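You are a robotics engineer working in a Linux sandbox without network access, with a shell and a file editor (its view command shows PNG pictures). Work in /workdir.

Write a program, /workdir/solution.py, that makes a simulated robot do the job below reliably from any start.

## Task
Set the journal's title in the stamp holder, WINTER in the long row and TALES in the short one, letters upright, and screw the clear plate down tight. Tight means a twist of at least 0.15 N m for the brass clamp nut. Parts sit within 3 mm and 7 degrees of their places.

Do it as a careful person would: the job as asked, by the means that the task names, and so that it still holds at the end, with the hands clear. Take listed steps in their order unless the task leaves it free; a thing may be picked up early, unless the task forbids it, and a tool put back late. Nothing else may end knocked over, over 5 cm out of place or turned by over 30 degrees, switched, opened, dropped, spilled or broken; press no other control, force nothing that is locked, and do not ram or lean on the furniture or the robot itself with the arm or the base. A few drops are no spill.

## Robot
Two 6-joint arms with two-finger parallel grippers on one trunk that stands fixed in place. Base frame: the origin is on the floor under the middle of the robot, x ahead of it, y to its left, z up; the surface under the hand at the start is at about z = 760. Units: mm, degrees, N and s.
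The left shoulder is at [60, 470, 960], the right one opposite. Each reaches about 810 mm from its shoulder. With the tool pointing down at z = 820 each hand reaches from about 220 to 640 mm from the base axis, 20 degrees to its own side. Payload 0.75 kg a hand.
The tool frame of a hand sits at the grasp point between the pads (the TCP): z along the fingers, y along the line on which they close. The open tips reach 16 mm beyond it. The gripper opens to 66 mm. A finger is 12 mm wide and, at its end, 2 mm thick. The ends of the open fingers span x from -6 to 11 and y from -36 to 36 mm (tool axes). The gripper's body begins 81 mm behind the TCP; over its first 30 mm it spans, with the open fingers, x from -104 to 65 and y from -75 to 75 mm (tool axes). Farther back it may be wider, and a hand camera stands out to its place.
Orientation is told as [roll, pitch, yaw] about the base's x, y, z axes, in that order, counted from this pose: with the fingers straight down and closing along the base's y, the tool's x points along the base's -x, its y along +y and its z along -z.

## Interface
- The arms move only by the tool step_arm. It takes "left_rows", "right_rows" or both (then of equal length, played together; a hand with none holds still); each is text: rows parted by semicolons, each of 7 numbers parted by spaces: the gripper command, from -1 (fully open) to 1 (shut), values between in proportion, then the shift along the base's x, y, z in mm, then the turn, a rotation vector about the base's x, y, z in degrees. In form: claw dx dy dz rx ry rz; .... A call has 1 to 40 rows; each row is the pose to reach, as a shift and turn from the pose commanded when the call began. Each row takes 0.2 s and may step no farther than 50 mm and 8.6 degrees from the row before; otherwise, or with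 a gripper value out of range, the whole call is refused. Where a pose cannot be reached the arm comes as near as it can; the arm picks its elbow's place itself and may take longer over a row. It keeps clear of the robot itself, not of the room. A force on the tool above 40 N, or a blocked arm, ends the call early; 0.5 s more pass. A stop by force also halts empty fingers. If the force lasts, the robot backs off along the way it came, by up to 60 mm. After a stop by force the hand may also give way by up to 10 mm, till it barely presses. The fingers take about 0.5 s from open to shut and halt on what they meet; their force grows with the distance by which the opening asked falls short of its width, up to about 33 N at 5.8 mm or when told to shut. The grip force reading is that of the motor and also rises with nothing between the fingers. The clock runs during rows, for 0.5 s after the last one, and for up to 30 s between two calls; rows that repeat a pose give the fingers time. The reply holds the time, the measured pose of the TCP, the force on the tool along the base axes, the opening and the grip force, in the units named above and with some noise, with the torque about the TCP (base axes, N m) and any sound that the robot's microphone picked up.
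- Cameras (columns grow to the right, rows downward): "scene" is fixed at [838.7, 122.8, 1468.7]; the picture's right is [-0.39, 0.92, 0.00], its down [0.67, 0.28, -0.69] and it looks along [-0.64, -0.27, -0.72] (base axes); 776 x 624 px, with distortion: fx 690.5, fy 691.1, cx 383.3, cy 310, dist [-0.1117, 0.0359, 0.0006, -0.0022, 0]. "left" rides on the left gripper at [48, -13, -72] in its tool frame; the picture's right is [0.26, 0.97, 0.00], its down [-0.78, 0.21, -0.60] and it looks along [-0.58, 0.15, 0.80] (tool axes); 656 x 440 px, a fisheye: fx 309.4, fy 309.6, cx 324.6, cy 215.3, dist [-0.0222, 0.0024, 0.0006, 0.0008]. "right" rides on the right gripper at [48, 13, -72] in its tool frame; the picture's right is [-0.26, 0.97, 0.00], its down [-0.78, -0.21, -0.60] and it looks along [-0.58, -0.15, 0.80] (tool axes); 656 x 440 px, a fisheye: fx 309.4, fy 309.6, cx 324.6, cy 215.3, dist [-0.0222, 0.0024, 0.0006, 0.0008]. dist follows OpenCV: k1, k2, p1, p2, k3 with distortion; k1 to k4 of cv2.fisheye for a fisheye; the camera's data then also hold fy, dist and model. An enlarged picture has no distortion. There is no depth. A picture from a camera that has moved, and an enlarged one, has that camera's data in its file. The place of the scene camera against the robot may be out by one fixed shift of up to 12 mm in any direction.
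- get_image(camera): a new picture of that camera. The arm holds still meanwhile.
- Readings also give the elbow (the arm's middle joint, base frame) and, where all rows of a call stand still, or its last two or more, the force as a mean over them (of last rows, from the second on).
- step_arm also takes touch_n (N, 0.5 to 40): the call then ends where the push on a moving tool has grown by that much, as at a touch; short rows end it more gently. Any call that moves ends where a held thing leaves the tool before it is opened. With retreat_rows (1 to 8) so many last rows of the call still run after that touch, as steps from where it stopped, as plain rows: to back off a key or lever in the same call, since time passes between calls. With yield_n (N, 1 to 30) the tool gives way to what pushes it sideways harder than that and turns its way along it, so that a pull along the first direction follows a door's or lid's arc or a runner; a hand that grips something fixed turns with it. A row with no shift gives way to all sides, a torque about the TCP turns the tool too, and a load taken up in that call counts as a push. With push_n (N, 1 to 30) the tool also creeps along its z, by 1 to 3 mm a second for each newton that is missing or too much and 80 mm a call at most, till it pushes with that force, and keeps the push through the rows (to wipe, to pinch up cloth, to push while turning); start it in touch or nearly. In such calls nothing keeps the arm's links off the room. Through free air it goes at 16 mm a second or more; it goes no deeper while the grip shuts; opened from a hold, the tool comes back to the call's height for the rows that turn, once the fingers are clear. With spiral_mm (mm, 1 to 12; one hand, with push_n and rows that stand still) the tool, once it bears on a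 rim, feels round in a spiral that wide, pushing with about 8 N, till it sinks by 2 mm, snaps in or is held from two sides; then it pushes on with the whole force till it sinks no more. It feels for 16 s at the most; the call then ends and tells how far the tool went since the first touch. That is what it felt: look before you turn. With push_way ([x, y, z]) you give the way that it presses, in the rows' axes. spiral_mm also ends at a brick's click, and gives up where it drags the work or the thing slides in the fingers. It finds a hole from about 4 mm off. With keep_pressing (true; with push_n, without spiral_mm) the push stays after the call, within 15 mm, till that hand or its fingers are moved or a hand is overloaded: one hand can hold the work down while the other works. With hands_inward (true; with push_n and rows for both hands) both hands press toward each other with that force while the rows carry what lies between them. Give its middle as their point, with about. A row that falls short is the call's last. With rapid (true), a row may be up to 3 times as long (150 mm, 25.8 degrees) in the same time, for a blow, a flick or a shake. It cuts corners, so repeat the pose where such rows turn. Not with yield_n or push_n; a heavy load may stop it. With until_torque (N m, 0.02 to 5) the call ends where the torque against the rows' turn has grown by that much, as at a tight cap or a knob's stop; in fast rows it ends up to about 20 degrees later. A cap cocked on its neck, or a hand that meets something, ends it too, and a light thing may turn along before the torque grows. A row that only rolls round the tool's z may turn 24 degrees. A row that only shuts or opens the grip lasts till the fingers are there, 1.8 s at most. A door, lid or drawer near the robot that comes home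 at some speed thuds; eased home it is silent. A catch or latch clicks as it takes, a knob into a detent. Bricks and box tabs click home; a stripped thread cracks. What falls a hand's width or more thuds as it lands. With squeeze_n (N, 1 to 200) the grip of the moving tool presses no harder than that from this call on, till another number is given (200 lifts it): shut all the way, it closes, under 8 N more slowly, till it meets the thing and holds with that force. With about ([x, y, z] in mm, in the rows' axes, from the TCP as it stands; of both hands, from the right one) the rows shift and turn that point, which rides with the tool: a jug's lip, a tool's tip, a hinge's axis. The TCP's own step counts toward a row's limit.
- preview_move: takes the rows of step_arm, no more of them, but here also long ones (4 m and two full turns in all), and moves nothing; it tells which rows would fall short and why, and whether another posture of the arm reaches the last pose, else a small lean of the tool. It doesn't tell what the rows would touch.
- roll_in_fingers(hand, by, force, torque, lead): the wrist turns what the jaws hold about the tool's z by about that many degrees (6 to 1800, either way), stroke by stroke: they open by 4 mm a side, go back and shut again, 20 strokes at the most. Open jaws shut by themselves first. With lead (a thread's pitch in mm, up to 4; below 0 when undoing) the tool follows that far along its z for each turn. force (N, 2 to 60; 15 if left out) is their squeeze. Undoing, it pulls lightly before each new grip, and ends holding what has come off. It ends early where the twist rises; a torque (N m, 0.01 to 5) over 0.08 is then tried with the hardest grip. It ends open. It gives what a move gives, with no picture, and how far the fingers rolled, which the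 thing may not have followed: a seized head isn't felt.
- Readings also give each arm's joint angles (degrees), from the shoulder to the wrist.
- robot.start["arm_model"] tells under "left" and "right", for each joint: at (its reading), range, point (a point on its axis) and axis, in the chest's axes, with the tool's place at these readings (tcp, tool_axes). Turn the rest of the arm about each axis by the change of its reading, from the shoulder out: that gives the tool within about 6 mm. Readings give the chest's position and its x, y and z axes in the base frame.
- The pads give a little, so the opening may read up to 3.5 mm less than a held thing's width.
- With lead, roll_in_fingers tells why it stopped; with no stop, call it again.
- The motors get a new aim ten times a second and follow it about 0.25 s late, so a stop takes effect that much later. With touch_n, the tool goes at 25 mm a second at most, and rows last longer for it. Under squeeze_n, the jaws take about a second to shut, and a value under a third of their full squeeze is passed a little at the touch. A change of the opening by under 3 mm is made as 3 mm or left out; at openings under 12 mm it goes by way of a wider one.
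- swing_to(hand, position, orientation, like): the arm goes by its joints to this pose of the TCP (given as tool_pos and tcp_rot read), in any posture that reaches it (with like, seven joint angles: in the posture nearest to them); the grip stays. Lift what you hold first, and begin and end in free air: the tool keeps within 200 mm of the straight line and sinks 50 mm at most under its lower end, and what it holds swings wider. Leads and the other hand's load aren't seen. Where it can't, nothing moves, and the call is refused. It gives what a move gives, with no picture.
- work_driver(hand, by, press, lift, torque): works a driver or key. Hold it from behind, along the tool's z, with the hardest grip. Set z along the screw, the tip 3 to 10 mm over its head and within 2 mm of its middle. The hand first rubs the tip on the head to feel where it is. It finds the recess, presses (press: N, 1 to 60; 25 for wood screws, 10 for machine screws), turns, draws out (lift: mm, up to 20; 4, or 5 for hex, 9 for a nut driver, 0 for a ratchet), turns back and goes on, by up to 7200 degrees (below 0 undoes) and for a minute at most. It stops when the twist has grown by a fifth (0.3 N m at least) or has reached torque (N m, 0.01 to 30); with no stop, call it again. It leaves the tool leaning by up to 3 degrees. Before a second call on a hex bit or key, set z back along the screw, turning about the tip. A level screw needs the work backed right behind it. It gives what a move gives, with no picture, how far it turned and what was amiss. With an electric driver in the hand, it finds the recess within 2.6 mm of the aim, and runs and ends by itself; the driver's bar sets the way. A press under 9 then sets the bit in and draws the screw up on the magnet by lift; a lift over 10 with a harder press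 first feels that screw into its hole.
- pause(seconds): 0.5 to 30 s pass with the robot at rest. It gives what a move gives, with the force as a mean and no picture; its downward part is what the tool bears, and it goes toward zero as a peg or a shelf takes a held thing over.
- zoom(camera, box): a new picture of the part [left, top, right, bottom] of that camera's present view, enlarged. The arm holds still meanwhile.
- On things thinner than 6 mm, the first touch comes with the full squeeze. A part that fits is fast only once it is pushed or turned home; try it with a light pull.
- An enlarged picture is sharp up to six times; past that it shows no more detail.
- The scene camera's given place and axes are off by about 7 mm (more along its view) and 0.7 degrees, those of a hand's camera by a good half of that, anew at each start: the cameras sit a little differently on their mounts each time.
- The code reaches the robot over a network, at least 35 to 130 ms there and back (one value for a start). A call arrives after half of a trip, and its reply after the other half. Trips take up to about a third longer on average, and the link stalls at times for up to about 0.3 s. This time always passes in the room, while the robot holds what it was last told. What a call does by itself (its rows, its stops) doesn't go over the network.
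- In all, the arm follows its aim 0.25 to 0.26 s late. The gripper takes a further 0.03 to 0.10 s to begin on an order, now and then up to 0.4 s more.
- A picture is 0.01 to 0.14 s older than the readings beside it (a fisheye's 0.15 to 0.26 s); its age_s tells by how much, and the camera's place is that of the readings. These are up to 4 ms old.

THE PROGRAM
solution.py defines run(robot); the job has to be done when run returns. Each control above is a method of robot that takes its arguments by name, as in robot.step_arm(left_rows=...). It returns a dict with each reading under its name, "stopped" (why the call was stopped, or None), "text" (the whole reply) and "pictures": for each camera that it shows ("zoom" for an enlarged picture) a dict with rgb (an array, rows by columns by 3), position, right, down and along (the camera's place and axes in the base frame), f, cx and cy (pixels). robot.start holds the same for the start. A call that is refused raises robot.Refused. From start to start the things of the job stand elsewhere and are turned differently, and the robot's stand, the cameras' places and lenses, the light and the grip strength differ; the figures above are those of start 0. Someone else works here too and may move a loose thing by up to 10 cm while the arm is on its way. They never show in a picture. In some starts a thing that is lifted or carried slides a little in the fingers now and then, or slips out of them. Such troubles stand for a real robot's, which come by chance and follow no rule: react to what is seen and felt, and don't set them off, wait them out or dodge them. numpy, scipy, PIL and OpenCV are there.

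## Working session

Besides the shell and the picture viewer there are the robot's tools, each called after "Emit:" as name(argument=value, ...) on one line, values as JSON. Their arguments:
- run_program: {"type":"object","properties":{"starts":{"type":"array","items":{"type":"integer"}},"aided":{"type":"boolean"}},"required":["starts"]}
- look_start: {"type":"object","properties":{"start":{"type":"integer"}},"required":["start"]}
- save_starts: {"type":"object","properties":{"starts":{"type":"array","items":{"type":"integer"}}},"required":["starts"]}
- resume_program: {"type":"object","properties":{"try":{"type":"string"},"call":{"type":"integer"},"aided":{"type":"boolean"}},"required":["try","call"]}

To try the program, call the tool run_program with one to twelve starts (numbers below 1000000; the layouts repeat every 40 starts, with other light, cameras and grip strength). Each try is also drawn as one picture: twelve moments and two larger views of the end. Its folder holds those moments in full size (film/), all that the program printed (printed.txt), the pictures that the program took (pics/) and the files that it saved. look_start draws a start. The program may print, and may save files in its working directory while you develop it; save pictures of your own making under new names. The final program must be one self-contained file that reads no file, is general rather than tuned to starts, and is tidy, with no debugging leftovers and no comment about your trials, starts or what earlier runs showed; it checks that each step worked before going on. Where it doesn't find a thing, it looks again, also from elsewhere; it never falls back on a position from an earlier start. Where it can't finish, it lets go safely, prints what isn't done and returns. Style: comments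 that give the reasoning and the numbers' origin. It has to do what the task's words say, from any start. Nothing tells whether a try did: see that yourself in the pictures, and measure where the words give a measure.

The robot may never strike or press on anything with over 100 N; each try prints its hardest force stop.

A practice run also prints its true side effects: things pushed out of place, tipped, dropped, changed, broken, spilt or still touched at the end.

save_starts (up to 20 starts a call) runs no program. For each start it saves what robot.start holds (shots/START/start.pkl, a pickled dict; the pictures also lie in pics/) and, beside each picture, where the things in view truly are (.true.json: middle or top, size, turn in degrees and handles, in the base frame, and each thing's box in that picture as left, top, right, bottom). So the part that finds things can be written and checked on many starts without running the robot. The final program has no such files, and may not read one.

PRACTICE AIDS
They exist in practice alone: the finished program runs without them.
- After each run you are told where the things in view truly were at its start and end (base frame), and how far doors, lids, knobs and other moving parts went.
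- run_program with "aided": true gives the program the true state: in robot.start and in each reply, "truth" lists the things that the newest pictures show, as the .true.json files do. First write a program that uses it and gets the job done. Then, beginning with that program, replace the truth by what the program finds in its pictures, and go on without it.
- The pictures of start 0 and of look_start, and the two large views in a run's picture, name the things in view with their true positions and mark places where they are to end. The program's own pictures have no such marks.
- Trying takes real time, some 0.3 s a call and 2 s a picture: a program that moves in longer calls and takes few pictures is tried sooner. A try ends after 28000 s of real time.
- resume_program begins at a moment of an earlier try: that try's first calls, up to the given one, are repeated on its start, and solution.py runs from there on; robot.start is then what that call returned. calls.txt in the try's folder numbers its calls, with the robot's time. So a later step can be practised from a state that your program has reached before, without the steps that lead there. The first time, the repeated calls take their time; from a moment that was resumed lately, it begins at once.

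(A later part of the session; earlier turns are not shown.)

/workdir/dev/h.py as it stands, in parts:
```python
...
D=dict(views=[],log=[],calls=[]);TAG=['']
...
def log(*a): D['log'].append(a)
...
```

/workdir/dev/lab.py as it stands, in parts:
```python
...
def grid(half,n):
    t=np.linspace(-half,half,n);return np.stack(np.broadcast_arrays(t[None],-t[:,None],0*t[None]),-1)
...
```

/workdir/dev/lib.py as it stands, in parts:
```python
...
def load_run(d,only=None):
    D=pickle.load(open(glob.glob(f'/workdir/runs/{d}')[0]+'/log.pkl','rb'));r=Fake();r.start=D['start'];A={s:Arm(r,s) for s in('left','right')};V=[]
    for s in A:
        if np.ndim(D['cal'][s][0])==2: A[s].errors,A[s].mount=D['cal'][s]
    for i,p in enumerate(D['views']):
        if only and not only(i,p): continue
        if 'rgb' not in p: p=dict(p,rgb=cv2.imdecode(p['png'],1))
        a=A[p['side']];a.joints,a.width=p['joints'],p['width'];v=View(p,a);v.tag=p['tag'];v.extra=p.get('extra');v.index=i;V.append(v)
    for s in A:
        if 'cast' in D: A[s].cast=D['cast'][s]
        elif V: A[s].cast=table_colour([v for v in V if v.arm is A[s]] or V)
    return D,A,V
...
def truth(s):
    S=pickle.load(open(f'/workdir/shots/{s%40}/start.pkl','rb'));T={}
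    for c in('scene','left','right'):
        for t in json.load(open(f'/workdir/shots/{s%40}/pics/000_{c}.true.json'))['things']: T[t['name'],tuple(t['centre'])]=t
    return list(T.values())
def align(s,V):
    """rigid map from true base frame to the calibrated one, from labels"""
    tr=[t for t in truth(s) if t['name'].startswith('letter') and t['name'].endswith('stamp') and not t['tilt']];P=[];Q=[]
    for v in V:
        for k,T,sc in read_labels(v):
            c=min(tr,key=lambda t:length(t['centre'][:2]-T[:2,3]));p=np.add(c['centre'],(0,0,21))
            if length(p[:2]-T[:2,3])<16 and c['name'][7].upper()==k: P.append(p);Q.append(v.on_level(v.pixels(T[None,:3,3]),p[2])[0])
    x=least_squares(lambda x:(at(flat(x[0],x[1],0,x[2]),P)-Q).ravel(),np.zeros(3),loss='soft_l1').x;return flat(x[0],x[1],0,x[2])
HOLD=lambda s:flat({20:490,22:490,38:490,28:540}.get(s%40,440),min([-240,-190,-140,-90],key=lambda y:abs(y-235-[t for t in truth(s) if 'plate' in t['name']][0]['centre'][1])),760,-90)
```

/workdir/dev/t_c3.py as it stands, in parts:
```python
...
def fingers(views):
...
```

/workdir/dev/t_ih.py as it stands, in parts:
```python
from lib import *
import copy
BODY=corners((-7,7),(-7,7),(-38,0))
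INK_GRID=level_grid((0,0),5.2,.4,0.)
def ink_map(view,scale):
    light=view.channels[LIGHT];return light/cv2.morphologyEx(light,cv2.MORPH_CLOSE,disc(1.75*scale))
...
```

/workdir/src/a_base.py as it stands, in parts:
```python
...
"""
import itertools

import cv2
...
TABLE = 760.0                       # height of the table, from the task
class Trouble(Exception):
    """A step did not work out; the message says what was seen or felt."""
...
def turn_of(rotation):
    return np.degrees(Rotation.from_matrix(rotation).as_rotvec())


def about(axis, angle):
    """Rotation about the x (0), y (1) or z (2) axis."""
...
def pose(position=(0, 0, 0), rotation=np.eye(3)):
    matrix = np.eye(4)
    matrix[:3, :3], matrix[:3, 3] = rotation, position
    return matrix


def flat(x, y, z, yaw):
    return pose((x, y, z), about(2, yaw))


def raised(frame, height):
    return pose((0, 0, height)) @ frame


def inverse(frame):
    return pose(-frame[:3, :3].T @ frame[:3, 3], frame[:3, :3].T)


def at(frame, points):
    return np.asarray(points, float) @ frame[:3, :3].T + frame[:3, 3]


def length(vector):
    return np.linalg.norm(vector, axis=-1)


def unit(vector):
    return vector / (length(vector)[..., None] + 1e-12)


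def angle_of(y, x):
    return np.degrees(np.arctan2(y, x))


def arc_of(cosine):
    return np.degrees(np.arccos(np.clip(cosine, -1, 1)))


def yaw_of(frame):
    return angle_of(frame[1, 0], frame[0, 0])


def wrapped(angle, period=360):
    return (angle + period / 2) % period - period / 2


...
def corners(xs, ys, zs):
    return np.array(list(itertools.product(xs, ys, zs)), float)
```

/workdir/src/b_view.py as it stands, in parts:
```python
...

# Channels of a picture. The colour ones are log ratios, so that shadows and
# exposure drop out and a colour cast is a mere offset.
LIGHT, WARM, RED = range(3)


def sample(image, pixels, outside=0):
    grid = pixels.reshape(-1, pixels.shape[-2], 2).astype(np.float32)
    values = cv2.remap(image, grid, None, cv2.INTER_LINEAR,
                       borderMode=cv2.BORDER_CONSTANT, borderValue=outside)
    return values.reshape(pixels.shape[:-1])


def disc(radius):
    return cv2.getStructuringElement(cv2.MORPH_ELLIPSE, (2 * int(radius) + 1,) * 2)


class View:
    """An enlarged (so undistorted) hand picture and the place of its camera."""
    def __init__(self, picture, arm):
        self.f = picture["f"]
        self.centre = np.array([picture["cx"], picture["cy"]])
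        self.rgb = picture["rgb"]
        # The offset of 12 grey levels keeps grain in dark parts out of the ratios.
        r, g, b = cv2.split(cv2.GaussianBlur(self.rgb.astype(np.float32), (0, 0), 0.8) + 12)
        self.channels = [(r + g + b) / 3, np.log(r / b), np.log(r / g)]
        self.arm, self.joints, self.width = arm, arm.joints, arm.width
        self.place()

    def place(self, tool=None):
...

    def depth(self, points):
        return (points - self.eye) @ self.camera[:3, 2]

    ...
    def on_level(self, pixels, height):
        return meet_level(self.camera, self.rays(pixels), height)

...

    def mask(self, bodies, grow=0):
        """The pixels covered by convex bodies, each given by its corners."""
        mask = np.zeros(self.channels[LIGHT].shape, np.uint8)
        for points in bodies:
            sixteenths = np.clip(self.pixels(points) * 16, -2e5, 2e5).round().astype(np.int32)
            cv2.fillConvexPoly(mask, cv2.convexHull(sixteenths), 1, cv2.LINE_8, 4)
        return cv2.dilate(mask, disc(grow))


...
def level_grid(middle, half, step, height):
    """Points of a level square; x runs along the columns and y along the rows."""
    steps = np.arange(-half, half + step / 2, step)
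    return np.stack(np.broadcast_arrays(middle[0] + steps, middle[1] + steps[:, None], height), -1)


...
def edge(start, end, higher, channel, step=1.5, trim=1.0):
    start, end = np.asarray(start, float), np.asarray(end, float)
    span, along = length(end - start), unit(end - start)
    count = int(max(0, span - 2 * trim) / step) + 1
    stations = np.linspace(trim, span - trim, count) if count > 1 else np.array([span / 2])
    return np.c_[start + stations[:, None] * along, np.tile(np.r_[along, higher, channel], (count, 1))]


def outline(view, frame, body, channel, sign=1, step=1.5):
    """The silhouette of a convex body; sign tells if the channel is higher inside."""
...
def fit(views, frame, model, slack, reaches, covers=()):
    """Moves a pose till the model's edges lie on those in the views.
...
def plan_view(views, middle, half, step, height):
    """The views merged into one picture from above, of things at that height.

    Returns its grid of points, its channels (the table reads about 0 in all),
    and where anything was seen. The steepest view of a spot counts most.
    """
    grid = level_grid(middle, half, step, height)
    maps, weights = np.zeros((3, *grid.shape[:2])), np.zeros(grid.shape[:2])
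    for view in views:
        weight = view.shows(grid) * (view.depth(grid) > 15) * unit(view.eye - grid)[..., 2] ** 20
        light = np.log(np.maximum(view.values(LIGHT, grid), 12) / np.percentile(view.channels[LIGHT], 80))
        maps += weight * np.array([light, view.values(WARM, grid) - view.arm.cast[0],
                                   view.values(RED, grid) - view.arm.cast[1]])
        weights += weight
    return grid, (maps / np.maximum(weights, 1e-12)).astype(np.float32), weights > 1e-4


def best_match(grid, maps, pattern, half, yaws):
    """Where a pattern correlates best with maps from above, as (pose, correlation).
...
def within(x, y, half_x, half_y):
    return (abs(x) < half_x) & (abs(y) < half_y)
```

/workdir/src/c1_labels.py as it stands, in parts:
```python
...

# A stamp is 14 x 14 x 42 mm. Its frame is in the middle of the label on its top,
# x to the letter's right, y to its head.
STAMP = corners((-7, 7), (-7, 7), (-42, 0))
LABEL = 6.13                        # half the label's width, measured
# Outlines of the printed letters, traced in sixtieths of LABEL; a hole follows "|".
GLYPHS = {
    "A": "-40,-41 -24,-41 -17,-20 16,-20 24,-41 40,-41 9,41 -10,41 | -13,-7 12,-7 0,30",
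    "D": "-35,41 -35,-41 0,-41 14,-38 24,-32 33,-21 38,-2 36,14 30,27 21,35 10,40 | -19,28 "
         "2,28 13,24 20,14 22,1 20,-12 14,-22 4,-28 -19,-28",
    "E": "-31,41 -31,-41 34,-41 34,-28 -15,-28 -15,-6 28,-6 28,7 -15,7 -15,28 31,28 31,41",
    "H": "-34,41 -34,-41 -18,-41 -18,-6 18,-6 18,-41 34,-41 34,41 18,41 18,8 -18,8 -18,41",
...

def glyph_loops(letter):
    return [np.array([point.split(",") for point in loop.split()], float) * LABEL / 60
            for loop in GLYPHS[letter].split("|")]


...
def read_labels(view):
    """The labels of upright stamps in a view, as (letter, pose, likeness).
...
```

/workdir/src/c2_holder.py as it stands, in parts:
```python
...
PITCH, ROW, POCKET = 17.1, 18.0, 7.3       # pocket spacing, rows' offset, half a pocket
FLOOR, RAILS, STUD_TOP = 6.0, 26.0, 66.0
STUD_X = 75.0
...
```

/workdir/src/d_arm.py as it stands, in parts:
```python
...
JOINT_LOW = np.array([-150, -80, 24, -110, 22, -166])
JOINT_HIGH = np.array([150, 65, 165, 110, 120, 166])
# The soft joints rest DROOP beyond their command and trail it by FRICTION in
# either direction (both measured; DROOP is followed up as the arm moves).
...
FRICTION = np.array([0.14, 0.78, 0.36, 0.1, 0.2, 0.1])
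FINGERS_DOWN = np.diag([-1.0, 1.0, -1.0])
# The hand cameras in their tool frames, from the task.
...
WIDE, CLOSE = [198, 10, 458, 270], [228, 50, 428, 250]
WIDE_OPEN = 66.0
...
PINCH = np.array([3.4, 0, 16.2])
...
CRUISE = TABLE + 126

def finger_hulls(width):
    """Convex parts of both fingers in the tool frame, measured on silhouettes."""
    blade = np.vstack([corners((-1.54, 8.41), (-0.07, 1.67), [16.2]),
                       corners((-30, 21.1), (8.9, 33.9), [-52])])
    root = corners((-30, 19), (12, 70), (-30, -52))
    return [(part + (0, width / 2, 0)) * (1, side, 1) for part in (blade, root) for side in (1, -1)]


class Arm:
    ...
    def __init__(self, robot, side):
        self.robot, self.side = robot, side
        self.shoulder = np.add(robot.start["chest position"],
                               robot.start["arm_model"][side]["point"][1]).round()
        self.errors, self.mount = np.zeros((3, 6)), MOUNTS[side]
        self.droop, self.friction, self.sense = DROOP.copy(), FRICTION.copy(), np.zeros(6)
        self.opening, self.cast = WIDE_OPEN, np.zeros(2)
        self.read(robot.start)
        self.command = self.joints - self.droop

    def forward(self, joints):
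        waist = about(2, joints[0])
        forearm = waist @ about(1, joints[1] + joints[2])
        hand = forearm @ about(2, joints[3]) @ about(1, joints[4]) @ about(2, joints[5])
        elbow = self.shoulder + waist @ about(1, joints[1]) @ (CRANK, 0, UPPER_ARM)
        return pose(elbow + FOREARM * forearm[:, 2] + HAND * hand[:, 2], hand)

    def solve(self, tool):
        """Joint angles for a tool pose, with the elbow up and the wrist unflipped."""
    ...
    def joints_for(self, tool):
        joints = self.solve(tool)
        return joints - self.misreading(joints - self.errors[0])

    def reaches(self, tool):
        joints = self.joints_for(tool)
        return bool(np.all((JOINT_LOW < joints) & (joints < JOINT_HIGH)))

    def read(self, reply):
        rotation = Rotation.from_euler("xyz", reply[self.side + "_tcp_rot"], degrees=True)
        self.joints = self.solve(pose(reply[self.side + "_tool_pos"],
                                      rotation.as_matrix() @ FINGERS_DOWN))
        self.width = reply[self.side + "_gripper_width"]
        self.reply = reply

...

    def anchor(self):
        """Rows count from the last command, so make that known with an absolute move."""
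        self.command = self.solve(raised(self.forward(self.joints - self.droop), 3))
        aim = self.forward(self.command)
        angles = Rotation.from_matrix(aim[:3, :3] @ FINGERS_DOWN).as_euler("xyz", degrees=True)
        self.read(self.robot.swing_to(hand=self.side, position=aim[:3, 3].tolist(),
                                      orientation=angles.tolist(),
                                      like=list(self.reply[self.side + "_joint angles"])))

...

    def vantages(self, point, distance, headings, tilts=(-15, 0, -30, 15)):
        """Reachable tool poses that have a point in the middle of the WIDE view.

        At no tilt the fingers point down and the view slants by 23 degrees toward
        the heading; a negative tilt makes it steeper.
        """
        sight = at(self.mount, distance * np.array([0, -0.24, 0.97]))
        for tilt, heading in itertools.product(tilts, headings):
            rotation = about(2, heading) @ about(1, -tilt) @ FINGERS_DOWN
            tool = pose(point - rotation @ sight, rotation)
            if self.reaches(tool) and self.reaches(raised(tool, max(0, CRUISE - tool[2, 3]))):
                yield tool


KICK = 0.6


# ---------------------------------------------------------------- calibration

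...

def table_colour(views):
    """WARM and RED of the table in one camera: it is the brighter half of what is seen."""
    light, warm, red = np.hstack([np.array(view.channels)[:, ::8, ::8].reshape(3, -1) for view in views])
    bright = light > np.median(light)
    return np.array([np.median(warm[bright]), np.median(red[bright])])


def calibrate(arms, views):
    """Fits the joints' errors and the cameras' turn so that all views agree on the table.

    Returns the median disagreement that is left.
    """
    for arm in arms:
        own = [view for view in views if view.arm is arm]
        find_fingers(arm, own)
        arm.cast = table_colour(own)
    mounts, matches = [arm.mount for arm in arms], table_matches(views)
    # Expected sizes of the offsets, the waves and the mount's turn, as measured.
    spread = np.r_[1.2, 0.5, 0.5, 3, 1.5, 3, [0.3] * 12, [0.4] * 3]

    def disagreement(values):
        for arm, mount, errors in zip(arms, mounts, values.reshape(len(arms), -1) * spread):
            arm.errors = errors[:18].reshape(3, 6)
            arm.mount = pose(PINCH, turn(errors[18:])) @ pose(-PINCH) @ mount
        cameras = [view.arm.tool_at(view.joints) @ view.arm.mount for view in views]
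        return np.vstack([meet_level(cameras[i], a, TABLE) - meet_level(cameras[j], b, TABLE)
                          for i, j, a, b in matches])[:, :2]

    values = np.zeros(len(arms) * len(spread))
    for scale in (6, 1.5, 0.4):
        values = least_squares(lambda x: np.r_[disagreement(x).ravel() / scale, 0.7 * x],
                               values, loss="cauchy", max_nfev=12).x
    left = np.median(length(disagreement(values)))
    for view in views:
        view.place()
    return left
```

```bash
cd /workdir; python3 - <<'E'
import re
p='src/b_view.py';s=open(p).read()
s=s.replace('''# Channels of a picture. The colour ones are log ratios, so that shadows and
# exposure drop out and a colour cast is a mere offset.
LIGHT, WARM, RED = range(3)''','''# Channels of a picture. The colour ones are log ratios, so that shadows and
# exposure drop out and a colour cast is a mere offset. Against the table, wood
# reads 0.5 in WARM, the stamps' rubber 0.8 in RED and brass 0.3 in YELLOW.
LIGHT, WARM, RED, YELLOW = range(4)''')
s=s.replace('''        self.rgb = picture["rgb"]
        # The offset of 12 grey levels keeps grain in dark parts out of the ratios.
        r, g, b = cv2.split(cv2.GaussianBlur(self.rgb.astype(np.float32), (0, 0), 0.8) + 12)
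        self.channels = [(r + g + b) / 3, np.log(r / b), np.log(r / g)]
''','''        # The offset of 12 grey levels keeps grain in dark parts out of the ratios.
        r, g, b = cv2.split(cv2.GaussianBlur(picture["rgb"].astype(np.float32), (0, 0), 0.8) + 12)
        warm, red = np.log(r / b), np.log(r / g)
        # Wood is 2.2 times as WARM as it is RED, so it drops out of YELLOW.
        self.channels = [(r + g + b) / 3, warm, red, warm - 2.2 * red]
''')
s=s.replace('''    def depth(self, points):''','''    def unmasked(self):
        """The same view, for a held thing, which may lie in front of the fingers."""
        view = copy.copy(self)
        view.hidden = np.zeros_like(self.hidden)
        return view

    def depth(self, points):''')
s=s.replace('''    def mask(self, bodies, grow=0):''','''    def blobs(self, mask, least):
        """The pixels (column, row) of each connected part of a mask outside the fingers."""
        _, parts, stats, _ = cv2.connectedComponentsWithStats(np.uint8(mask & (self.hidden == 0)))
        return [np.argwhere(parts[y:y + h, x:x + w] == part)[:, ::-1] + (x, y)
                for part, (x, y, w, h, area) in enumerate(stats) if part and area >= least]

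    def mask(self, bodies, grow=0):''')
s=s.replace('''    maps, weights = np.zeros((3, *grid.shape[:2])), np.zeros(grid.shape[:2])''','''    maps, weights = np.zeros((4, *grid.shape[:2])), np.zeros(grid.shape[:2])''')
s=s.replace('''        maps += weight * np.array([light, view.values(WARM, grid) - view.arm.cast[0],
                                   view.values(RED, grid) - view.arm.cast[1]])''','''        maps += weight * np.array([light] + [view.values(channel, grid) - view.arm.cast[channel]
                                             for channel in (WARM, RED, YELLOW)])''')
open(p,'w').write(s)
p='src/a_base.py';s=open(p).read()
s=s.replace('import itertools\n','import copy\nimport functools\nimport itertools\n')
open(p,'w').write(s)
p='src/c1_labels.py';s=open(p).read()
head=s[:s.index('def glyph_loops')].replace('''STAMP = corners((-7, 7), (-7, 7), (-42, 0))
LABEL = 6.13                        # half the label's width, measured''','''STAMP = corners((-7, 7), (-7, 7), (-42, 0))
WOOD = corners((-7, 7), (-7, 7), (-38, 0))
RUBBER = corners((-6, 6), (-6, 6), (-42, -38))
LABEL = 6.1                         # half the label's width, measured
TURNABLE = "HINOS"                  # letters that read the same upside down''').replace('letters\n\n# A stamp','stamps\n\n# A stamp')
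open(p,'w').write(head+'''def ring(points, sign, channel, step):
    """Edges round a level loop about the origin; sign tells if the channel is higher inside."""
    return np.vstack([edge(a, b, -sign * unit((a + b) * (1, 1, 0)), channel, step, min(0.6, length(a - b) / 2))
                      for a, b in zip(points, np.roll(points, -1, 0))])


def label_picture(letter):
    """Paper (1) and ink (0), at 16 pixels a millimetre."""
    loops = [np.array([point.split(",") for point in loop.split()], float) * LABEL / 60
             for loop in GLYPHS[letter].split("|")]
    sixteenths = [((loop * 16 + 159.5) * 16).round().astype(np.int32) for loop in loops]
    picture = cv2.fillPoly(np.ones((320, 320), np.float32), sixteenths, 0, cv2.LINE_8, 4)
    return cv2.GaussianBlur(picture, (0, 0), 4)


BORDER = ring(LABEL * np.array([(-1.0, -1, 0), (1, -1, 0), (1, 1, 0), (-1, 1, 0)]), -1, WARM, 0.5)
LABEL_PICTURES = {letter: label_picture(letter) for letter in GLYPHS}
LABEL_GRID = level_grid((0, 0), 5.2, 0.4, 0.0)


def printed(letter, points):
    return sample(LABEL_PICTURES[letter], points[..., :2] * 16 + 159.5)


def normalised(values):
    values = values.ravel() - values.mean()
    return values / (length(values) + 1e-9)


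def ink_moments(points):
    """The ink's middle, and its size as a share of a typical letter's (3.2 mm rms)."""
    middle = points.mean(0)
    return middle, np.sqrt(np.mean(length(points - middle) ** 2)) / 3.2


def letter_bank():
    """Every letter at every sixth degree, centred and scaled by its ink."""
    keys, patterns, fine = [], [], level_grid((0, 0), 5, 0.1, 0.0)
    for letter in GLYPHS:
        middle, size = ink_moments(fine[printed(letter, fine) < 0.5])
        for yaw in range(0, 360, 6):
            keys.append((yaw, middle, size))
            patterns.append(normalised(printed(letter, middle + size * LABEL_GRID @ about(2, yaw))))
    return keys, np.array(patterns)


BANK_KEYS, BANK_PATTERNS = letter_bank()
SQUARE_KEYS = list(itertools.product(GLYPHS, range(0, 360, 90)))
SQUARE_PATTERNS = np.array([normalised(printed(letter, LABEL_GRID @ about(2, yaw)))
                            for letter, yaw in SQUARE_KEYS])


def ink_map(view, distance):
    """Brightness as a share of that round about (strokes are under 3.5 mm wide): no shadows."""
    light = view.channels[LIGHT]
    return light / cv2.morphologyEx(light, cv2.MORPH_CLOSE, disc(1.75 * view.f / distance))


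def read_square(view, ink, frame):
    """What a label at that pose shows, as (likeness, letter, the letter's turn on it)."""
    scores = SQUARE_PATTERNS @ normalised(sample(ink, view.pixels(at(frame, LABEL_GRID))))
    return scores.max(), *SQUARE_KEYS[scores.argmax()]


def standing_stamps(view):
    """The upright stamps in a view, as (letter, pose, merit). A label's size gives its height."""
    height, found = TABLE + 46, []
    ink = ink_map(view, view.eye[2] - height)
    for pixels in view.blobs(ink < 0.62, 20):
        middle, size = ink_moments(view.on_level(pixels, height))
        # Beyond a slant of 42 degrees a label on a stamp's side would pass for its top.
        if not 0.6 < size < 1.5 or arc_of(unit(view.eye - middle)[2]) > 42:
            continue
        scores = BANK_PATTERNS @ normalised(sample(ink, view.pixels(middle + size * LABEL_GRID)))
        for index in np.argsort(-scores)[:8]:
            if scores[index] < 0.65:
                break
            yaw, glyph_middle, glyph_size = BANK_KEYS[index]
            guess = flat(*view.eye + (middle - view.eye) * glyph_size / size, yaw) @ pose(-glyph_middle)
            frame, share, count = fit([view], guess, lambda *_: BORDER, (3, 3, 20, 0.1, 0.1, 20),
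                                      (0.8, 0.8, 0.4))
            likeness, letter, turned = read_square(view, ink, frame)
            # True readings have a likeness of 0.9 and more.
            if likeness > 0.85 and share > 0.7 and count > 0.55 * len(BORDER):
                # A stamp stands on the table (42), the rack (58) or something between.
                if 35 < frame[2, 3] - TABLE < 64:
                    found.append((letter, flat(*frame[:3, 3], yaw_of(frame) + turned), count))
                break
    return found


def lying(x, y, z, yaw):
    """The pose of a stamp that lies with its middle there and its top toward the yaw."""
    return flat(x, y, z, yaw) @ pose((21, 0, 0), about(1, 90))


def is_lying(frame):
    return frame[2, 2] < 0.5


def middle_of(frame):
    return at(frame, (0, 0, -21))


def lying_edges(view, frame):
    return np.vstack([outline(view, frame, np.vstack([WOOD, RUBBER]), WARM, step=1.2),
                      outline(view, frame, RUBBER, RED, step=1.2)])


def lying_stamps(view, standing):
    """The stamps on their side in a view, as (None, pose, merit): each has a red end."""
    found, covers = [], [at(frame, STAMP) for frame in standing]
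    scale = view.f / (view.eye[2] - TABLE)
    red = (view.channels[RED] > view.arm.cast[RED] + 0.55) & (view.mask(covers, 2.5 * scale) == 0)
    for pixels in view.blobs(red, 6 * scale ** 2):
        foot, size = ink_moments(view.on_level(pixels, TABLE + 10))
        if size > 2.5 or length(foot - view.eye) > 330:
            continue
        best = None, 0, 0
        for yaw in range(0, 360, 15):
            guess = lying(*foot[:2], TABLE + 7, yaw) @ pose((0, 0, 19))
            # Only where the body would lie on something of wood's colour.
            if np.median(view.values(WARM, at(guess, corners([-7], (-4, 0, 4), (-34, -27, -20))))) \\
                    > view.arm.cast[WARM] + 0.25:
                best = max(best, fit([view], guess, lying_edges, (8, 6, 6, 12, 0.1, 0.1),
                                     (4, 3, 1.5, 0.6), covers), key=lambda result: result[2])
        frame, share, count = best
        if share > 0.6 and count > 60 and 2 < middle_of(frame)[2] - TABLE < 38:
            found.append((None, lying(*middle_of(frame), angle_of(frame[1, 2], frame[0, 2])), count))
    return found


def held_stamp(view, expected):
    """The pose of the stamp in the fingers, by its label, or None.

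    Between the pads it can only slide in their plane and swing about their line.
    """
    view, ink = view.unmasked(), ink_map(view, length(expected[:3, 3] - view.eye))
    pinch = view.tool @ pose(PINCH)
    guesses = [pinch @ pose((x, 0, z), about(1, swing)) @ inverse(pinch) @ expected
               for x in range(-9, 10) for z in range(-9, 13, 3) for swing in range(-32, 33, 8)]
    guesses.sort(key=lambda guess: -read_square(view, ink, guess)[0])
    slack = np.r_[3, 3, 3, 0.5 + 15 * abs(view.tool[:3, 1] @ expected[:3, :3])]
    for guess in guesses[:6]:
        frame, share, _ = fit([view], guess, lambda *_: BORDER, slack, (1.0, 0.6, 0.3))
        if share > 0.8 and read_square(view, ink, frame)[0] > 0.85:
            return frame
    return None
''')
p='src/c2_holder.py';s=open(p).read()
s=s.replace('FLOOR, RAILS, STUD_TOP = 6.0, 26.0, 66.0','FLOOR, RAILS, STUD_TOP = 8.0, 26.0, 66.0')
open(p,'w').write(s)
p='src/d_arm.py';s=open(p).read()
a=s.index('# The soft joints rest');b=s.index('FINGERS_DOWN =')
s=s[:a]+'''# A soft joint rests DROOP beyond its command and trails it by FRICTION either way.
# The second rows count per unit of load (mm that the hand sinks per degree of
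# the joint). All fitted to some 200 free moves, which then end within about 1 mm.
DROOP = np.array([[0, -0.31, 0.36, 0, 0, 0], [0, 0.18, 0, 0.26, 0.32, 0]])
FRICTION = np.array([[0.1, 0.07, 0.44, 0.1, 0.18, 0.14], [0, 0.09, 0, 0, 0, 0]])
'''+s[b:]
s=s.replace('''        self.droop, self.friction, self.sense = DROOP.copy(), FRICTION.copy(), np.zeros(6)
        self.opening, self.cast = WIDE_OPEN, np.zeros(2)
        self.read(robot.start)
        self.command = self.joints - self.droop
''','''        self.opening, self.cast, self.trim = WIDE_OPEN, np.zeros(4), np.zeros(6)
        self.aim = self.command = None
        self.read(robot.start)
''')
a=s.index('    def anchor(self):');b=s.index('    def vantages(')
s=s[:a]+'''    def levers(self, joints, point):
        """How far a point of the tool goes per degree of each joint."""
        return np.array([at(self.forward(joints + step), point) for step in np.eye(6)]) \\
            - at(self.forward(joints), point)

    def command_for(self, joints, sense):
        """The command under which joints that move in that sense (or 0) get there."""
        load = -self.levers(joints, (-10, 0, -120))[:, 2]
        return joints - DROOP[0] - DROOP[1] * load + sense * (FRICTION[0] + FRICTION[1] * load)

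    def anchor(self):
        """Rows count from the last command, so make that known with an absolute move."""
        self.aim, self.trim = raised(self.tool, 2), np.zeros(6)
        self.command = self.command_for(self.joints_for(self.aim), 0)
        tool = self.forward(self.command)
        angles = Rotation.from_matrix(tool[:3, :3] @ FINGERS_DOWN).as_euler("xyz", degrees=True)
        self.read(self.robot.swing_to(hand=self.side, position=tool[:3, 3].tolist(),
                                      orientation=angles.tolist(),
                                      like=list(self.reply[self.side + "_joint angles"])))

    def send(self, commands):
        """Plays joint commands as rows of step_arm."""
        for first in range(0, len(commands), 40):
            batch, origin = commands[first:first + 40], self.forward(self.command)
            rows = [np.r_[1 - 2 * self.opening / WIDE_OPEN, tool[:3, 3] - origin[:3, 3],
                          turn_of(tool[:3, :3] @ origin[:3, :3].T)]
                    for tool in map(self.forward, batch)]
            text = ";".join(" ".join(f"{value:.3f}" for value in row) for row in rows)
            self.read(self.robot.step_arm(**{self.side + "_rows": text}))
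            self.command = batch[-1]
            if self.reply["stopped"]:
                reason = self.reply["stopped"]
                self.anchor()
                raise Trouble(f"the {self.side} arm was stopped: {reason}")

    def line(self, start, goal, step):
        """Poses along a straight line. The hand turns as the joints would turn it,
        which keeps the twist joint inside its range."""
        a, b = self.solve(start), self.solve(goal)
        hands = [self.forward(a + (b - a) * t)[:3, :3] for t in np.linspace(0, 1, 7)]
        swing = sum(length(turn_of(p.T @ q)) for p, q in zip(hands, hands[1:]))
        count = int(max(length(goal[:3, 3] - start[:3, 3]) / step, swing / 5.5)) + 1
        return [pose(start[:3, 3] + (goal[:3, 3] - start[:3, 3]) * t,
                     self.forward(a + (b - a) * t)[:3, :3]) for t in np.arange(1, count + 1) / count]

    def glide(self, *legs):
        """Follows legs (pose, mm per row), leading each moving joint by its friction.

        The lead is taken off at the end, or the joints would creep on.
        """
        commands, last, sense = [], self.joints_for(self.aim) + self.trim, np.zeros(6)
        for goal, step in legs:
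            for tool in self.line(self.aim, goal, step):
                joints = self.joints_for(tool) + self.trim
                moving = abs(joints - last) > 0.06
                sense, last = np.where(moving, np.sign(joints - last), sense), np.where(moving, joints, last)
                commands.append(self.command_for(joints, sense))
            self.aim = goal
        self.send(commands + [commands[-1], self.command_for(joints, 0)])

    def travel(self, goal):
        """Up, across and down to a pose, above everything on the table."""
        self.trim = np.zeros(6)
        self.glide((overhead(self.aim), 12), (overhead(goal), 28), (goal, 12))

    def park(self):
        self.travel(pose((300, 0.77 * self.shoulder[1], TABLE + 200), FINGERS_DOWN))

    def settle(self, goal, point=PINCH, tolerance=0.9):
        """Comes down to a pose in free air, again and again till a point of the tool is there.

        What it misses by is trimmed off the shoulder and the wrist, whose steps are
        finer than the waist's. The trim stays for the way further down.
        """
        for _ in range(5):
            self.glide((raised(goal, 9), 8), (goal, 4))
            miss = at(goal, point) - at(self.tool, point)
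            trim = np.linalg.solve(self.levers(self.joints, point)[[1, 3, 4]].T, miss)
            self.trim[[1, 3, 4]] += 0.6 * np.clip(trim, -0.8, 0.8)
            if length(miss[:2]) < tolerance and abs(miss[2]) < 1.5:
                return
        if length(miss) > 3:
            raise Trouble(f"the {self.side} hand stays {length(miss):.0f} mm off its place")

    def lower(self, goal, step=3.0):
        """Straight down to a pose, or till something is met; returns the height left.

        Friction hides light touches from the force reading, but the arm is a spring of
        1.5 N a mm: staying 3 mm behind its aim means a touch, and no more than 10 N.
        """
        while self.aim[2, 3] > goal[2, 3] + 0.01:
            self.glide((raised(goal, max(0, self.aim[2, 3] - goal[2, 3] - step)), 3.1))
            behind = self.tool[2, 3] - self.aim[2, 3]
            if behind > 3:
                self.aim = raised(self.aim, behind - 0.5)
                self.send([self.command_for(self.joints_for(self.aim) + self.trim, 0)])
                break
        return self.tool[2, 3] - goal[2, 3]

    def grip(self, opening):
        """Sets the fingers' gap; 0 shuts them with full force."""
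        self.opening = opening
        self.send([self.command] * 3)

    def look(self, box=WIDE):
        # A picture is up to 0.26 s old, so the arm must have been still for longer.
        self.read(self.robot.pause(seconds=0.5))
        return View(self.robot.zoom(camera=self.side, box=box)["pictures"]["zoom"], self)

'''+s[b:]
s=s.replace('''    def reaches(self, tool):
        joints = self.joints_for(tool)
        return bool(np.all((JOINT_LOW < joints) & (joints < JOINT_HIGH)))
''','''    def reaches(self, tool):
        """Whether a pose can be reached from above."""
        return all(np.all((JOINT_LOW < joints) & (joints < JOINT_HIGH))
                   for joints in map(self.joints_for, (overhead(tool), tool)))
''').replace("if self.reaches(tool) and self.reaches(raised(tool, max(0, CRUISE - tool[2, 3]))):","if self.reaches(tool):").replace('''KICK = 0.6


''','').replace('''def finger_hulls(width):''','''def overhead(tool):
    return raised(tool, max(0, CRUISE - tool[2, 3]))


def finger_hulls(width):''')
a=s.index('def table_colour');b=s.index('def calibrate')
s=s[:a]+'''def table_colour(views):
    """The table's channels in one camera: it is the brighter half of what is seen."""
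    values = np.hstack([[channel[::8, ::8].ravel() for channel in view.channels] for view in views])
    return np.median(values[:, values[LIGHT] > np.median(values[LIGHT])], 1)


'''+s[b:]
open(p,'w').write(s)
p='dev/lib.py';s=open(p).read()
s=s.replace("v=View(p,a);","v=View(p,a);v.rgb=p['rgb'];").replace("if 'cast' in D: A[s].cast=D['cast'][s]","if 'cast' in D and len(D['cast'][s])==4: A[s].cast=D['cast'][s]").replace("in read_labels(v)","in standing_stamps(v)")
open(p,'w').write(s)
E
cd dev; cat > t_st.py <<'E'
from lib import *
for d in('010_start0','010_start3','010_start10','010_start11','010_start28','010_start30','011_start4'):
    s=int(d.split('start')[1]);D,A,V=load_run(d,lambda i,p:p['tag']=='survey');M=align(s,V);t=time.time();tr=[t for t in truth(s) if t['name'].startswith('letter')]
    F=[f for v in V for f in standing_stamps(v)];t1=time.time()-t;E=[];bad=[];seen={}
    for k,T,m in F:
        T=inverse(M)@T;c=min(tr,key=lambda t:length(t['centre'][:2]-T[:2,3]));e=T[:3,3]-c['centre']-(0,0,21)
        if length(e[:2])>5 or c['name'][7].upper()!=k or c['tilt']:
            if k not in'DHOP': bad.append((k,T[:3,3].round(),m))
        else: E.append(np.r_[e,wrapped(yaw_of(T)-c['yaw'],180 if k in'HINO' else 360)]);seen[id(c)]=1
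    E=np.array(E);print(d,len(F),'%.1fs'%t1,E.mean(0),E.std(0),abs(E).max(0),'bad',bad,'missed',[t['name'][7] for t in tr if id(t) not in seen and not t['tilt']])
    t=time.time();Ls=[(v.index,f) for v in V for f in lying_stamps(v,[f[1] for f in F])]
    print('   %.1fs'%(time.time()-t),[(t['centre'],t['yaw']) for t in tr if t['tilt']],[(i,middle_of(inverse(M)@T).round(1),round(angle_of(T[1,2],T[0,2]),1),m) for i,(_,T,m) in Ls])
E
python3 t_st.py 2>&1 | sed 's/np.float64//g;s/np.int64//g;s/array//g'
```

```text
010_start0 35 0.7s [-0.3  -0.29  5.8   7.17] [ 1.51  1.91  3.63 35.21] [  3.58   4.08  11.39 179.61] bad [('N', ([367., 124., 818.]), (86))] missed []
   0.3s [([448.0, 89.0, 767.0], 92.0)] [(2, ([448.6,  90.2, 764. ]), (91.7), (122)), (3, ([447.5,  89.5, 770. ]), (92.4), (98))]
010_start3 35 0.7s [-0.14  0.32  4.3  -0.1 ] [1.3  1.51 2.83 0.21] [3.55 4.27 9.37 0.54] bad [] missed []
   0.5s [([467.0, 56.0, 767.0], -72.0), ([264.0, -38.0, 767.0], -144.0)] [(2, ([468.4,  56. , 764.6]), (17.0), (131)), (3, ([467.7,  55.2, 766.1]), (16.6), (125)), (4, ([263.4, -38.5, 762.6]), (-153.4), (135)), (5, ([264.1, -39.1, 762.5]), (-153.5), (120)), (7, ([264.2, -36.2, 762.9]), (-153.7), (120))]
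010_start10 31 0.7s [ 0.68 -0.32  6.01 -7.5 ] [ 1.23  1.88  2.76 36.67] [  3.92   4.42  10.81 179.48] bad [('I', ([357., 160., 818.]), (92)), ('L', ([356., 128., 818.]), (92))] missed []
   0.7s [([453.0, 61.0, 767.0], -4.0)] [(1, ([454.3,  61. , 767.8]), (-3.7), (87)), (2, ([454.5,  61.2, 766.7]), (-3.5), (117)), (3, ([453.9,  60.8, 766.6]), (-3.4), (126))]
010_start11 34 0.6s [ 0.12 -0.06  1.96 -0.  ] [1.01 1.35 2.65 0.19] [2.91 3.61 7.63 0.44] bad [] missed []
   0.0s [] []
010_start28 24 1.0s [-0.3  -0.16  3.48 -0.07] [0.82 0.9  2.22 0.18] [2.18 1.63 7.64 0.56] bad [('R', ([419., 156., 817.]), (72)), ('S', ([419., 124., 818.]), (92))] missed ['e', 'n', 's']
   0.0s [] []
010_start30 35 0.5s [ 0.1   0.13  2.95 -0.02] [1.23 1.22 2.65 0.23] [3.22 3.   7.93 0.48] bad [] missed []
   0.4s [([464.0, 104.0, 767.0], -39.0)] [(1, ([464. , 103.5, 767. ]), (32.6), (114)), (2, ([464.9, 104.9, 764.4]), (32.4), (117)), (3, ([463.9, 103.9, 768.4]), (31.9), (125))]
011_start4 48 0.9s [-0.67 -0.08  5.22  0.1 ] [1.32 1.68 2.38 0.2 ] [4.08 4.04 9.52 0.65] bad [('L', ([374.,  23., 820.]), (92)), ('N', ([374.,  -9., 821.]), (92))] missed []
   0.0s [] []
```

```bash
cd /workdir; python3 - <<'E'
p='src/c1_labels.py';s=open(p).read()
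s=s.replace('''BORDER = ring(LABEL * np.array([(-1.0, -1, 0), (1, -1, 0), (1, 1, 0), (-1, 1, 0)]), -1, WARM, 0.5)
''','''def label_border(view, frame):
    """Colour tells paper from wood in any light, but is blurred: it serves only from close by."""
    close = view.f / length(frame[:3, 3] - view.eye) > 5.5
    return BORDERS[WARM if close else LIGHT]


SQUARE = np.array([(-1.0, -1, 0), (1, -1, 0), (1, 1, 0), (-1, 1, 0)])
BORDERS = {LIGHT: ring(LABEL * SQUARE, 1, LIGHT, 0.5), WARM: ring(LABEL * SQUARE, -1, WARM, 0.5)}
''').replace("lambda *_: BORDER,","label_border,").replace("count > 0.55 * len(BORDER)","count > 50")
open(p,'w').write(s)
E
cd dev; python3 t_st.py 2>&1 | grep -v '^ '| sed 's/np.float64//g;s/np.int64//g;s/array//g'; python3 - <<'E'
from lib import *
for d in('010_start0','010_start10','011_start4'):
    D,A,V=load_run(d);o=[]
    for v in V:
        for k,T,m in standing_stamps(v):
            if k=='S':
                T=flat(*T[:3,3],-90+wrapped(yaw_of(T)+90,180));ink=ink_map(v,v.eye[2]-806);sc=SQUARE_PATTERNS@normalised(sample(ink,v.pixels(at(T,LABEL_GRID))));o.append('%s %.3f %.3f'%(v.tag,sc[SQUARE_KEYS.index(('S',0))],sc[SQUARE_KEYS.index(('S',180))]))
    print(o)
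E
```

```text
010_start0 36 0.5s [-0.04  0.03  2.56 -0.15] [0.67 1.03 1.96 0.21] [1.79 2.8  6.92 0.59] bad [] missed []
010_start3 35 0.7s [-0.11  0.32  1.37 -0.08] [0.9  0.68 2.15 0.21] [3.16 2.72 8.18 0.54] bad [] missed []
010_start10 31 0.7s [0.34 0.06 3.88 0.22] [1.2  1.27 2.   0.21] [3.55 3.28 9.86 0.56] bad [] missed []
010_start11 34 0.5s [ 0.23  0.28 -0.92 -0.03] [0.49 0.44 1.66 0.14] [1.52 1.29 3.98 0.4 ] bad [] missed []
010_start28 24 1.0s [-0.22  0.23  0.98 -0.07] [0.86 0.79 2.04 0.1 ] [3.17 3.04 6.29 0.22] bad [] missed ['e', 'n', 's']
010_start30 36 0.5s [ 0.11  0.13  0.54 -0.04] [0.55 0.48 1.61 0.24] [1.34 1.14 4.86 0.45] bad [('A', ([405., 158., 799.]), (58))] missed []
011_start4 49 1.0s [-0.15  0.09  1.92  0.08] [0.8  0.73 1.62 0.19] [3.04 2.53 6.06 0.6 ] bad [] missed []
['survey 0.982 0.953', 'survey 0.969 0.951', 'survey 0.988 0.942']
['survey 0.988 0.947', 'survey 0.965 0.955', 'survey 0.987 0.946']
['survey 0.990 0.931', 'survey 0.985 0.935', 'survey 0.989 0.933', 'hover 0.976 0.917']
```

```bash
cd /workdir; sed -i 's/count > 50/count > 65/' src/c1_labels.py; cat > src/c3_parts.py <<'E'
# ---------------------------------------------------------------- rack, plate and nuts

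# Each has its frame in the middle of its top, x along its length. Sizes as measured.
RACK = corners((-88, 88), (-66, 66), (-16, 0))
PLATE = corners((-90, 90), (-27, 27), (-6, 0))
CIRCLE = np.array([about(2, angle)[:, 0] for angle in range(0, 360, 10)])
NUT = np.vstack([11.7 * CIRCLE, 11.7 * CIRCLE - (0, 0, 14)])
BORE = 4.0
PLATE_HOLE = 4.5


def find_rack(views, stamps):
    """The wooden slab round which most stamps stand."""
    middle = np.median([frame[:3, 3] for frame in stamps], 0)
    grid, maps, _ = plan_view(views, middle, 180, 2.0, TABLE + 16)
    frame, score = best_match(grid, [np.clip(maps[WARM], 0, 0.35)], lambda x, y: [within(x, y, 88, 66)],
                              104, range(0, 180, 3))
    frame, share, _ = fit(views, frame, lambda view, frame: outline(view, frame, RACK, WARM, step=3),
                          (4, 4, 0.1, 0.01, 0.01, 3), (5, 3, 1.5), [at(stamp, STAMP) for stamp in stamps])
    return frame, score, share


def plate_edges(view, frame):
    """The plate tints what lies under it grey, except through its holes."""
    holes = [ring(PLATE_HOLE * CIRCLE[::2], 1, WARM, 1.5) + np.r_[x, 0, -3, np.zeros(7)] for x in (-STUD_X, STUD_X)]
    return np.vstack([outline(view, frame, PLATE, WARM, -1, 1.5)])


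def find_plate(views, middle, half):
    grid, maps, _ = plan_view(views, middle, half, 2.0, TABLE + 19)

    def pattern(x, y):
        # Only a narrow rim counts, and as much as the plate itself.
        plate, rim = within(x, y, 89, 26), within(x, y, 95, 33) & ~within(x, y, 91, 28)
        return [rim / rim.sum() - plate / plate.sum()]
    frame, score = best_match(grid, [maps[WARM]], pattern, 100, range(0, 180, 3))
    frame, share, _ = fit(views, raised(frame, 3), plate_edges, (4, 4, 4, 0.1, 0.1, 3), (5, 3, 1.5, 0.7))
    return frame, score, share


def nut_edges(view, frame):
    return np.vstack([outline(view, frame, NUT, YELLOW, step=2)])


def nuts_in(view):
    """The nuts in a view, as (None, pose, merit)."""
    found, scale = [], view.f / (view.eye[2] - TABLE)
    brass = cv2.GaussianBlur(view.channels[YELLOW], (0, 0), 0.7 * scale) > view.arm.cast[YELLOW] + 0.2
    for pixels in view.blobs(brass, 150 * scale ** 2):
        middle, size = ink_moments(view.on_level(pixels, TABLE + 11))
        if size < 4.5:
            frame, share, count = fit([view], pose(middle + (0, 0, 7)), nut_edges,
                                      (6, 6, 6, 0.1, 0.1, 0.1), (4, 2, 1))
            found.append((None, frame, count, share, size))
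    return found
E
cd dev; cat > t_pa.py <<'E'
from lib import *
fs=[]
for d in('010_start0','010_start3','010_start10','010_start11','010_start28','010_start30','011_start4'):
    s=int(d.split('start')[1]);D,A,V=load_run(d,lambda i,p:p['tag']=='survey');M=align(s,V);Mi=inverse(M)
    F=[f[1] for v in V for f in standing_stamps(v)];t=time.time();T,sc,sh=find_rack(V,F);T=Mi@T;print(d,'rack',T[:3,3].round(1),round(yaw_of(T),1),'%.2f %.2f %.1fs'%(sc,sh,time.time()-t))
    t=time.time();H=M@HOLD(s);T,sc,sh=find_plate(V[7:],at(H,(200,-20,0)),280);P=T;T=Mi@T;p=[t for t in truth(s) if 'plate' in t['name']][0];print('  plate',(T[:3,3]-p['centre']-(0,0,3)).round(1),round(wrapped(yaw_of(T)-p['yaw'],180),1),'%.2f %.2f %.1fs'%(sc,sh,time.time()-t))
    N=[np.array(t['centre'])+(0,0,7) for t in truth(s) if 'nut' in t['name']];o=[]
    for v in V:
        for _,T,c,sh,sz in nuts_in(v):
            q=at(Mi,T[:3,3]);i=np.argmin([length(q-n) for n in N]);o.append(f'{i}:{(q-N[i]).round(1)} {c} {sh:.2f} {sz:.1f}')
    print('  ',*o,sep=' | ')
    if len(fs)<6:
        g,m,seen=plan_view(V,(400,-170),400,1.,TABLE);bare=seen&(m[LIGHT]>-1)&(abs(m[WARM])<.17)&(abs(m[RED])<.1)
        im=np.dstack([np.clip(200+100*m[LIGHT],0,255)*k for k in(1-.6*~bare,1-.6*~bare,seen)]).astype(np.uint8)[:,200:600].transpose(1,0,2);f=f'/tmp/b{s}.png';cv2.imwrite(f,im);fs.append(im)
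cv2.imwrite('p.png',cv2.resize(np.vstack([np.hstack(fs[i:i+2]) for i in(0,2,4)]),None,fx=.75,fy=.75,interpolation=cv2.INTER_AREA))
E
python3 t_pa.py
```

```text
010_start0 rack [370.2  84.8 776. ] 89.9 0.87 0.93 0.3s
  plate [-1.2 -0.9 -0. ] -0.6 0.34 0.77 0.3s
   | 0:[-0.9 -0.7 -1.1] 37 0.74 2.8 | 0:[-1.4  1.4 -3. ] 34 0.68 2.8 | 1:[-1.8 -0.3  0.1] 39 0.78 2.7
010_start3 rack [370.4 -14.7 775.9] 90.0 0.86 0.90 0.3s
  plate [-1.3  0.3  0.3] 0.2 0.27 1.00 0.3s
   | 0:[-0.3  0.6  0.7] 40 0.80 2.8 | 1:[-0.8 -0.4  0.9] 32 0.64 2.7
010_start10 rack [359.6  88.3 776.1] 89.3 0.88 0.80 0.3s
  plate [-1.1 -0.1  0.6] -0.3 0.34 0.89 0.4s
   | 1:[-1.5 -1.2  8.8] 29 0.64 2.7 | 1:[-8.8 -2.2  4. ] 1 0.04 1.5 | 0:[-2.1  0.4 -0.4] 35 0.70 2.8 | 1:[-1.2 -0.6  0.6] 37 0.74 2.7 | 1:[  51.7 -201.8    4.6] 4 0.17 3.9
010_start11 rack [369.9  85.1 775.9] 89.9 0.90 0.82 0.3s
  plate [-1.4 -1.3  0. ] 0.2 0.37 0.92 0.3s
   | 0:[-0.7 -0.9  0.3] 40 0.80 2.7 | 0:[-0.7 -2.   2.4] 33 0.66 2.7 | 1:[-0.5 -1.2 -0.3] 36 1.00 2.7
010_start28 rack [470.   84.9 776. ] 90.0 0.83 0.95 0.3s
  plate [-0.1 -0.8  0.6] 0.7 0.31 0.58 0.3s
   | 1:[-0.9 -0.2  5.9] 19 0.83 2.1 | 0:[1.1 1.2 1.6] 40 0.80 2.8 | 0:[1.6 0.4 0.2] 35 0.70 2.8 | 1:[0.1 3.6 0.1] 33 0.66 2.6
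010_start30 rack [370.2  84.9 776. ] 102.0 0.88 0.95 0.3s
  plate [-0.4 -0.2  0. ] 0.1 0.34 0.93 0.4s
   | 1:[-0.9 -2.7 -3. ] 33 0.66 3.0 | 0:[-0.  -0.2  3.4] 22 0.69 2.3 | 1:[-0.1 -0.2 -1. ] 32 0.64 2.8 | 0:[-0.5 -0.2 -3.8] 50 1.00 2.7 | 0:[  55.9 -190.2    5.4] 2 0.13 2.6
011_start4 rack [370. -15. 776.] 90.0 0.91 0.98 0.3s
  plate [ 1.4  0.1 -0.9] 0.3 0.35 0.90 0.4s
   | 1:[ 1.8 -0.3 -1.1] 37 0.74 2.8 | 0:[ 0.9  0.1 -3.4] 50 1.00 2.7 | 0:[  35.9 -267.3    4. ] 1 0.05 3.3
```

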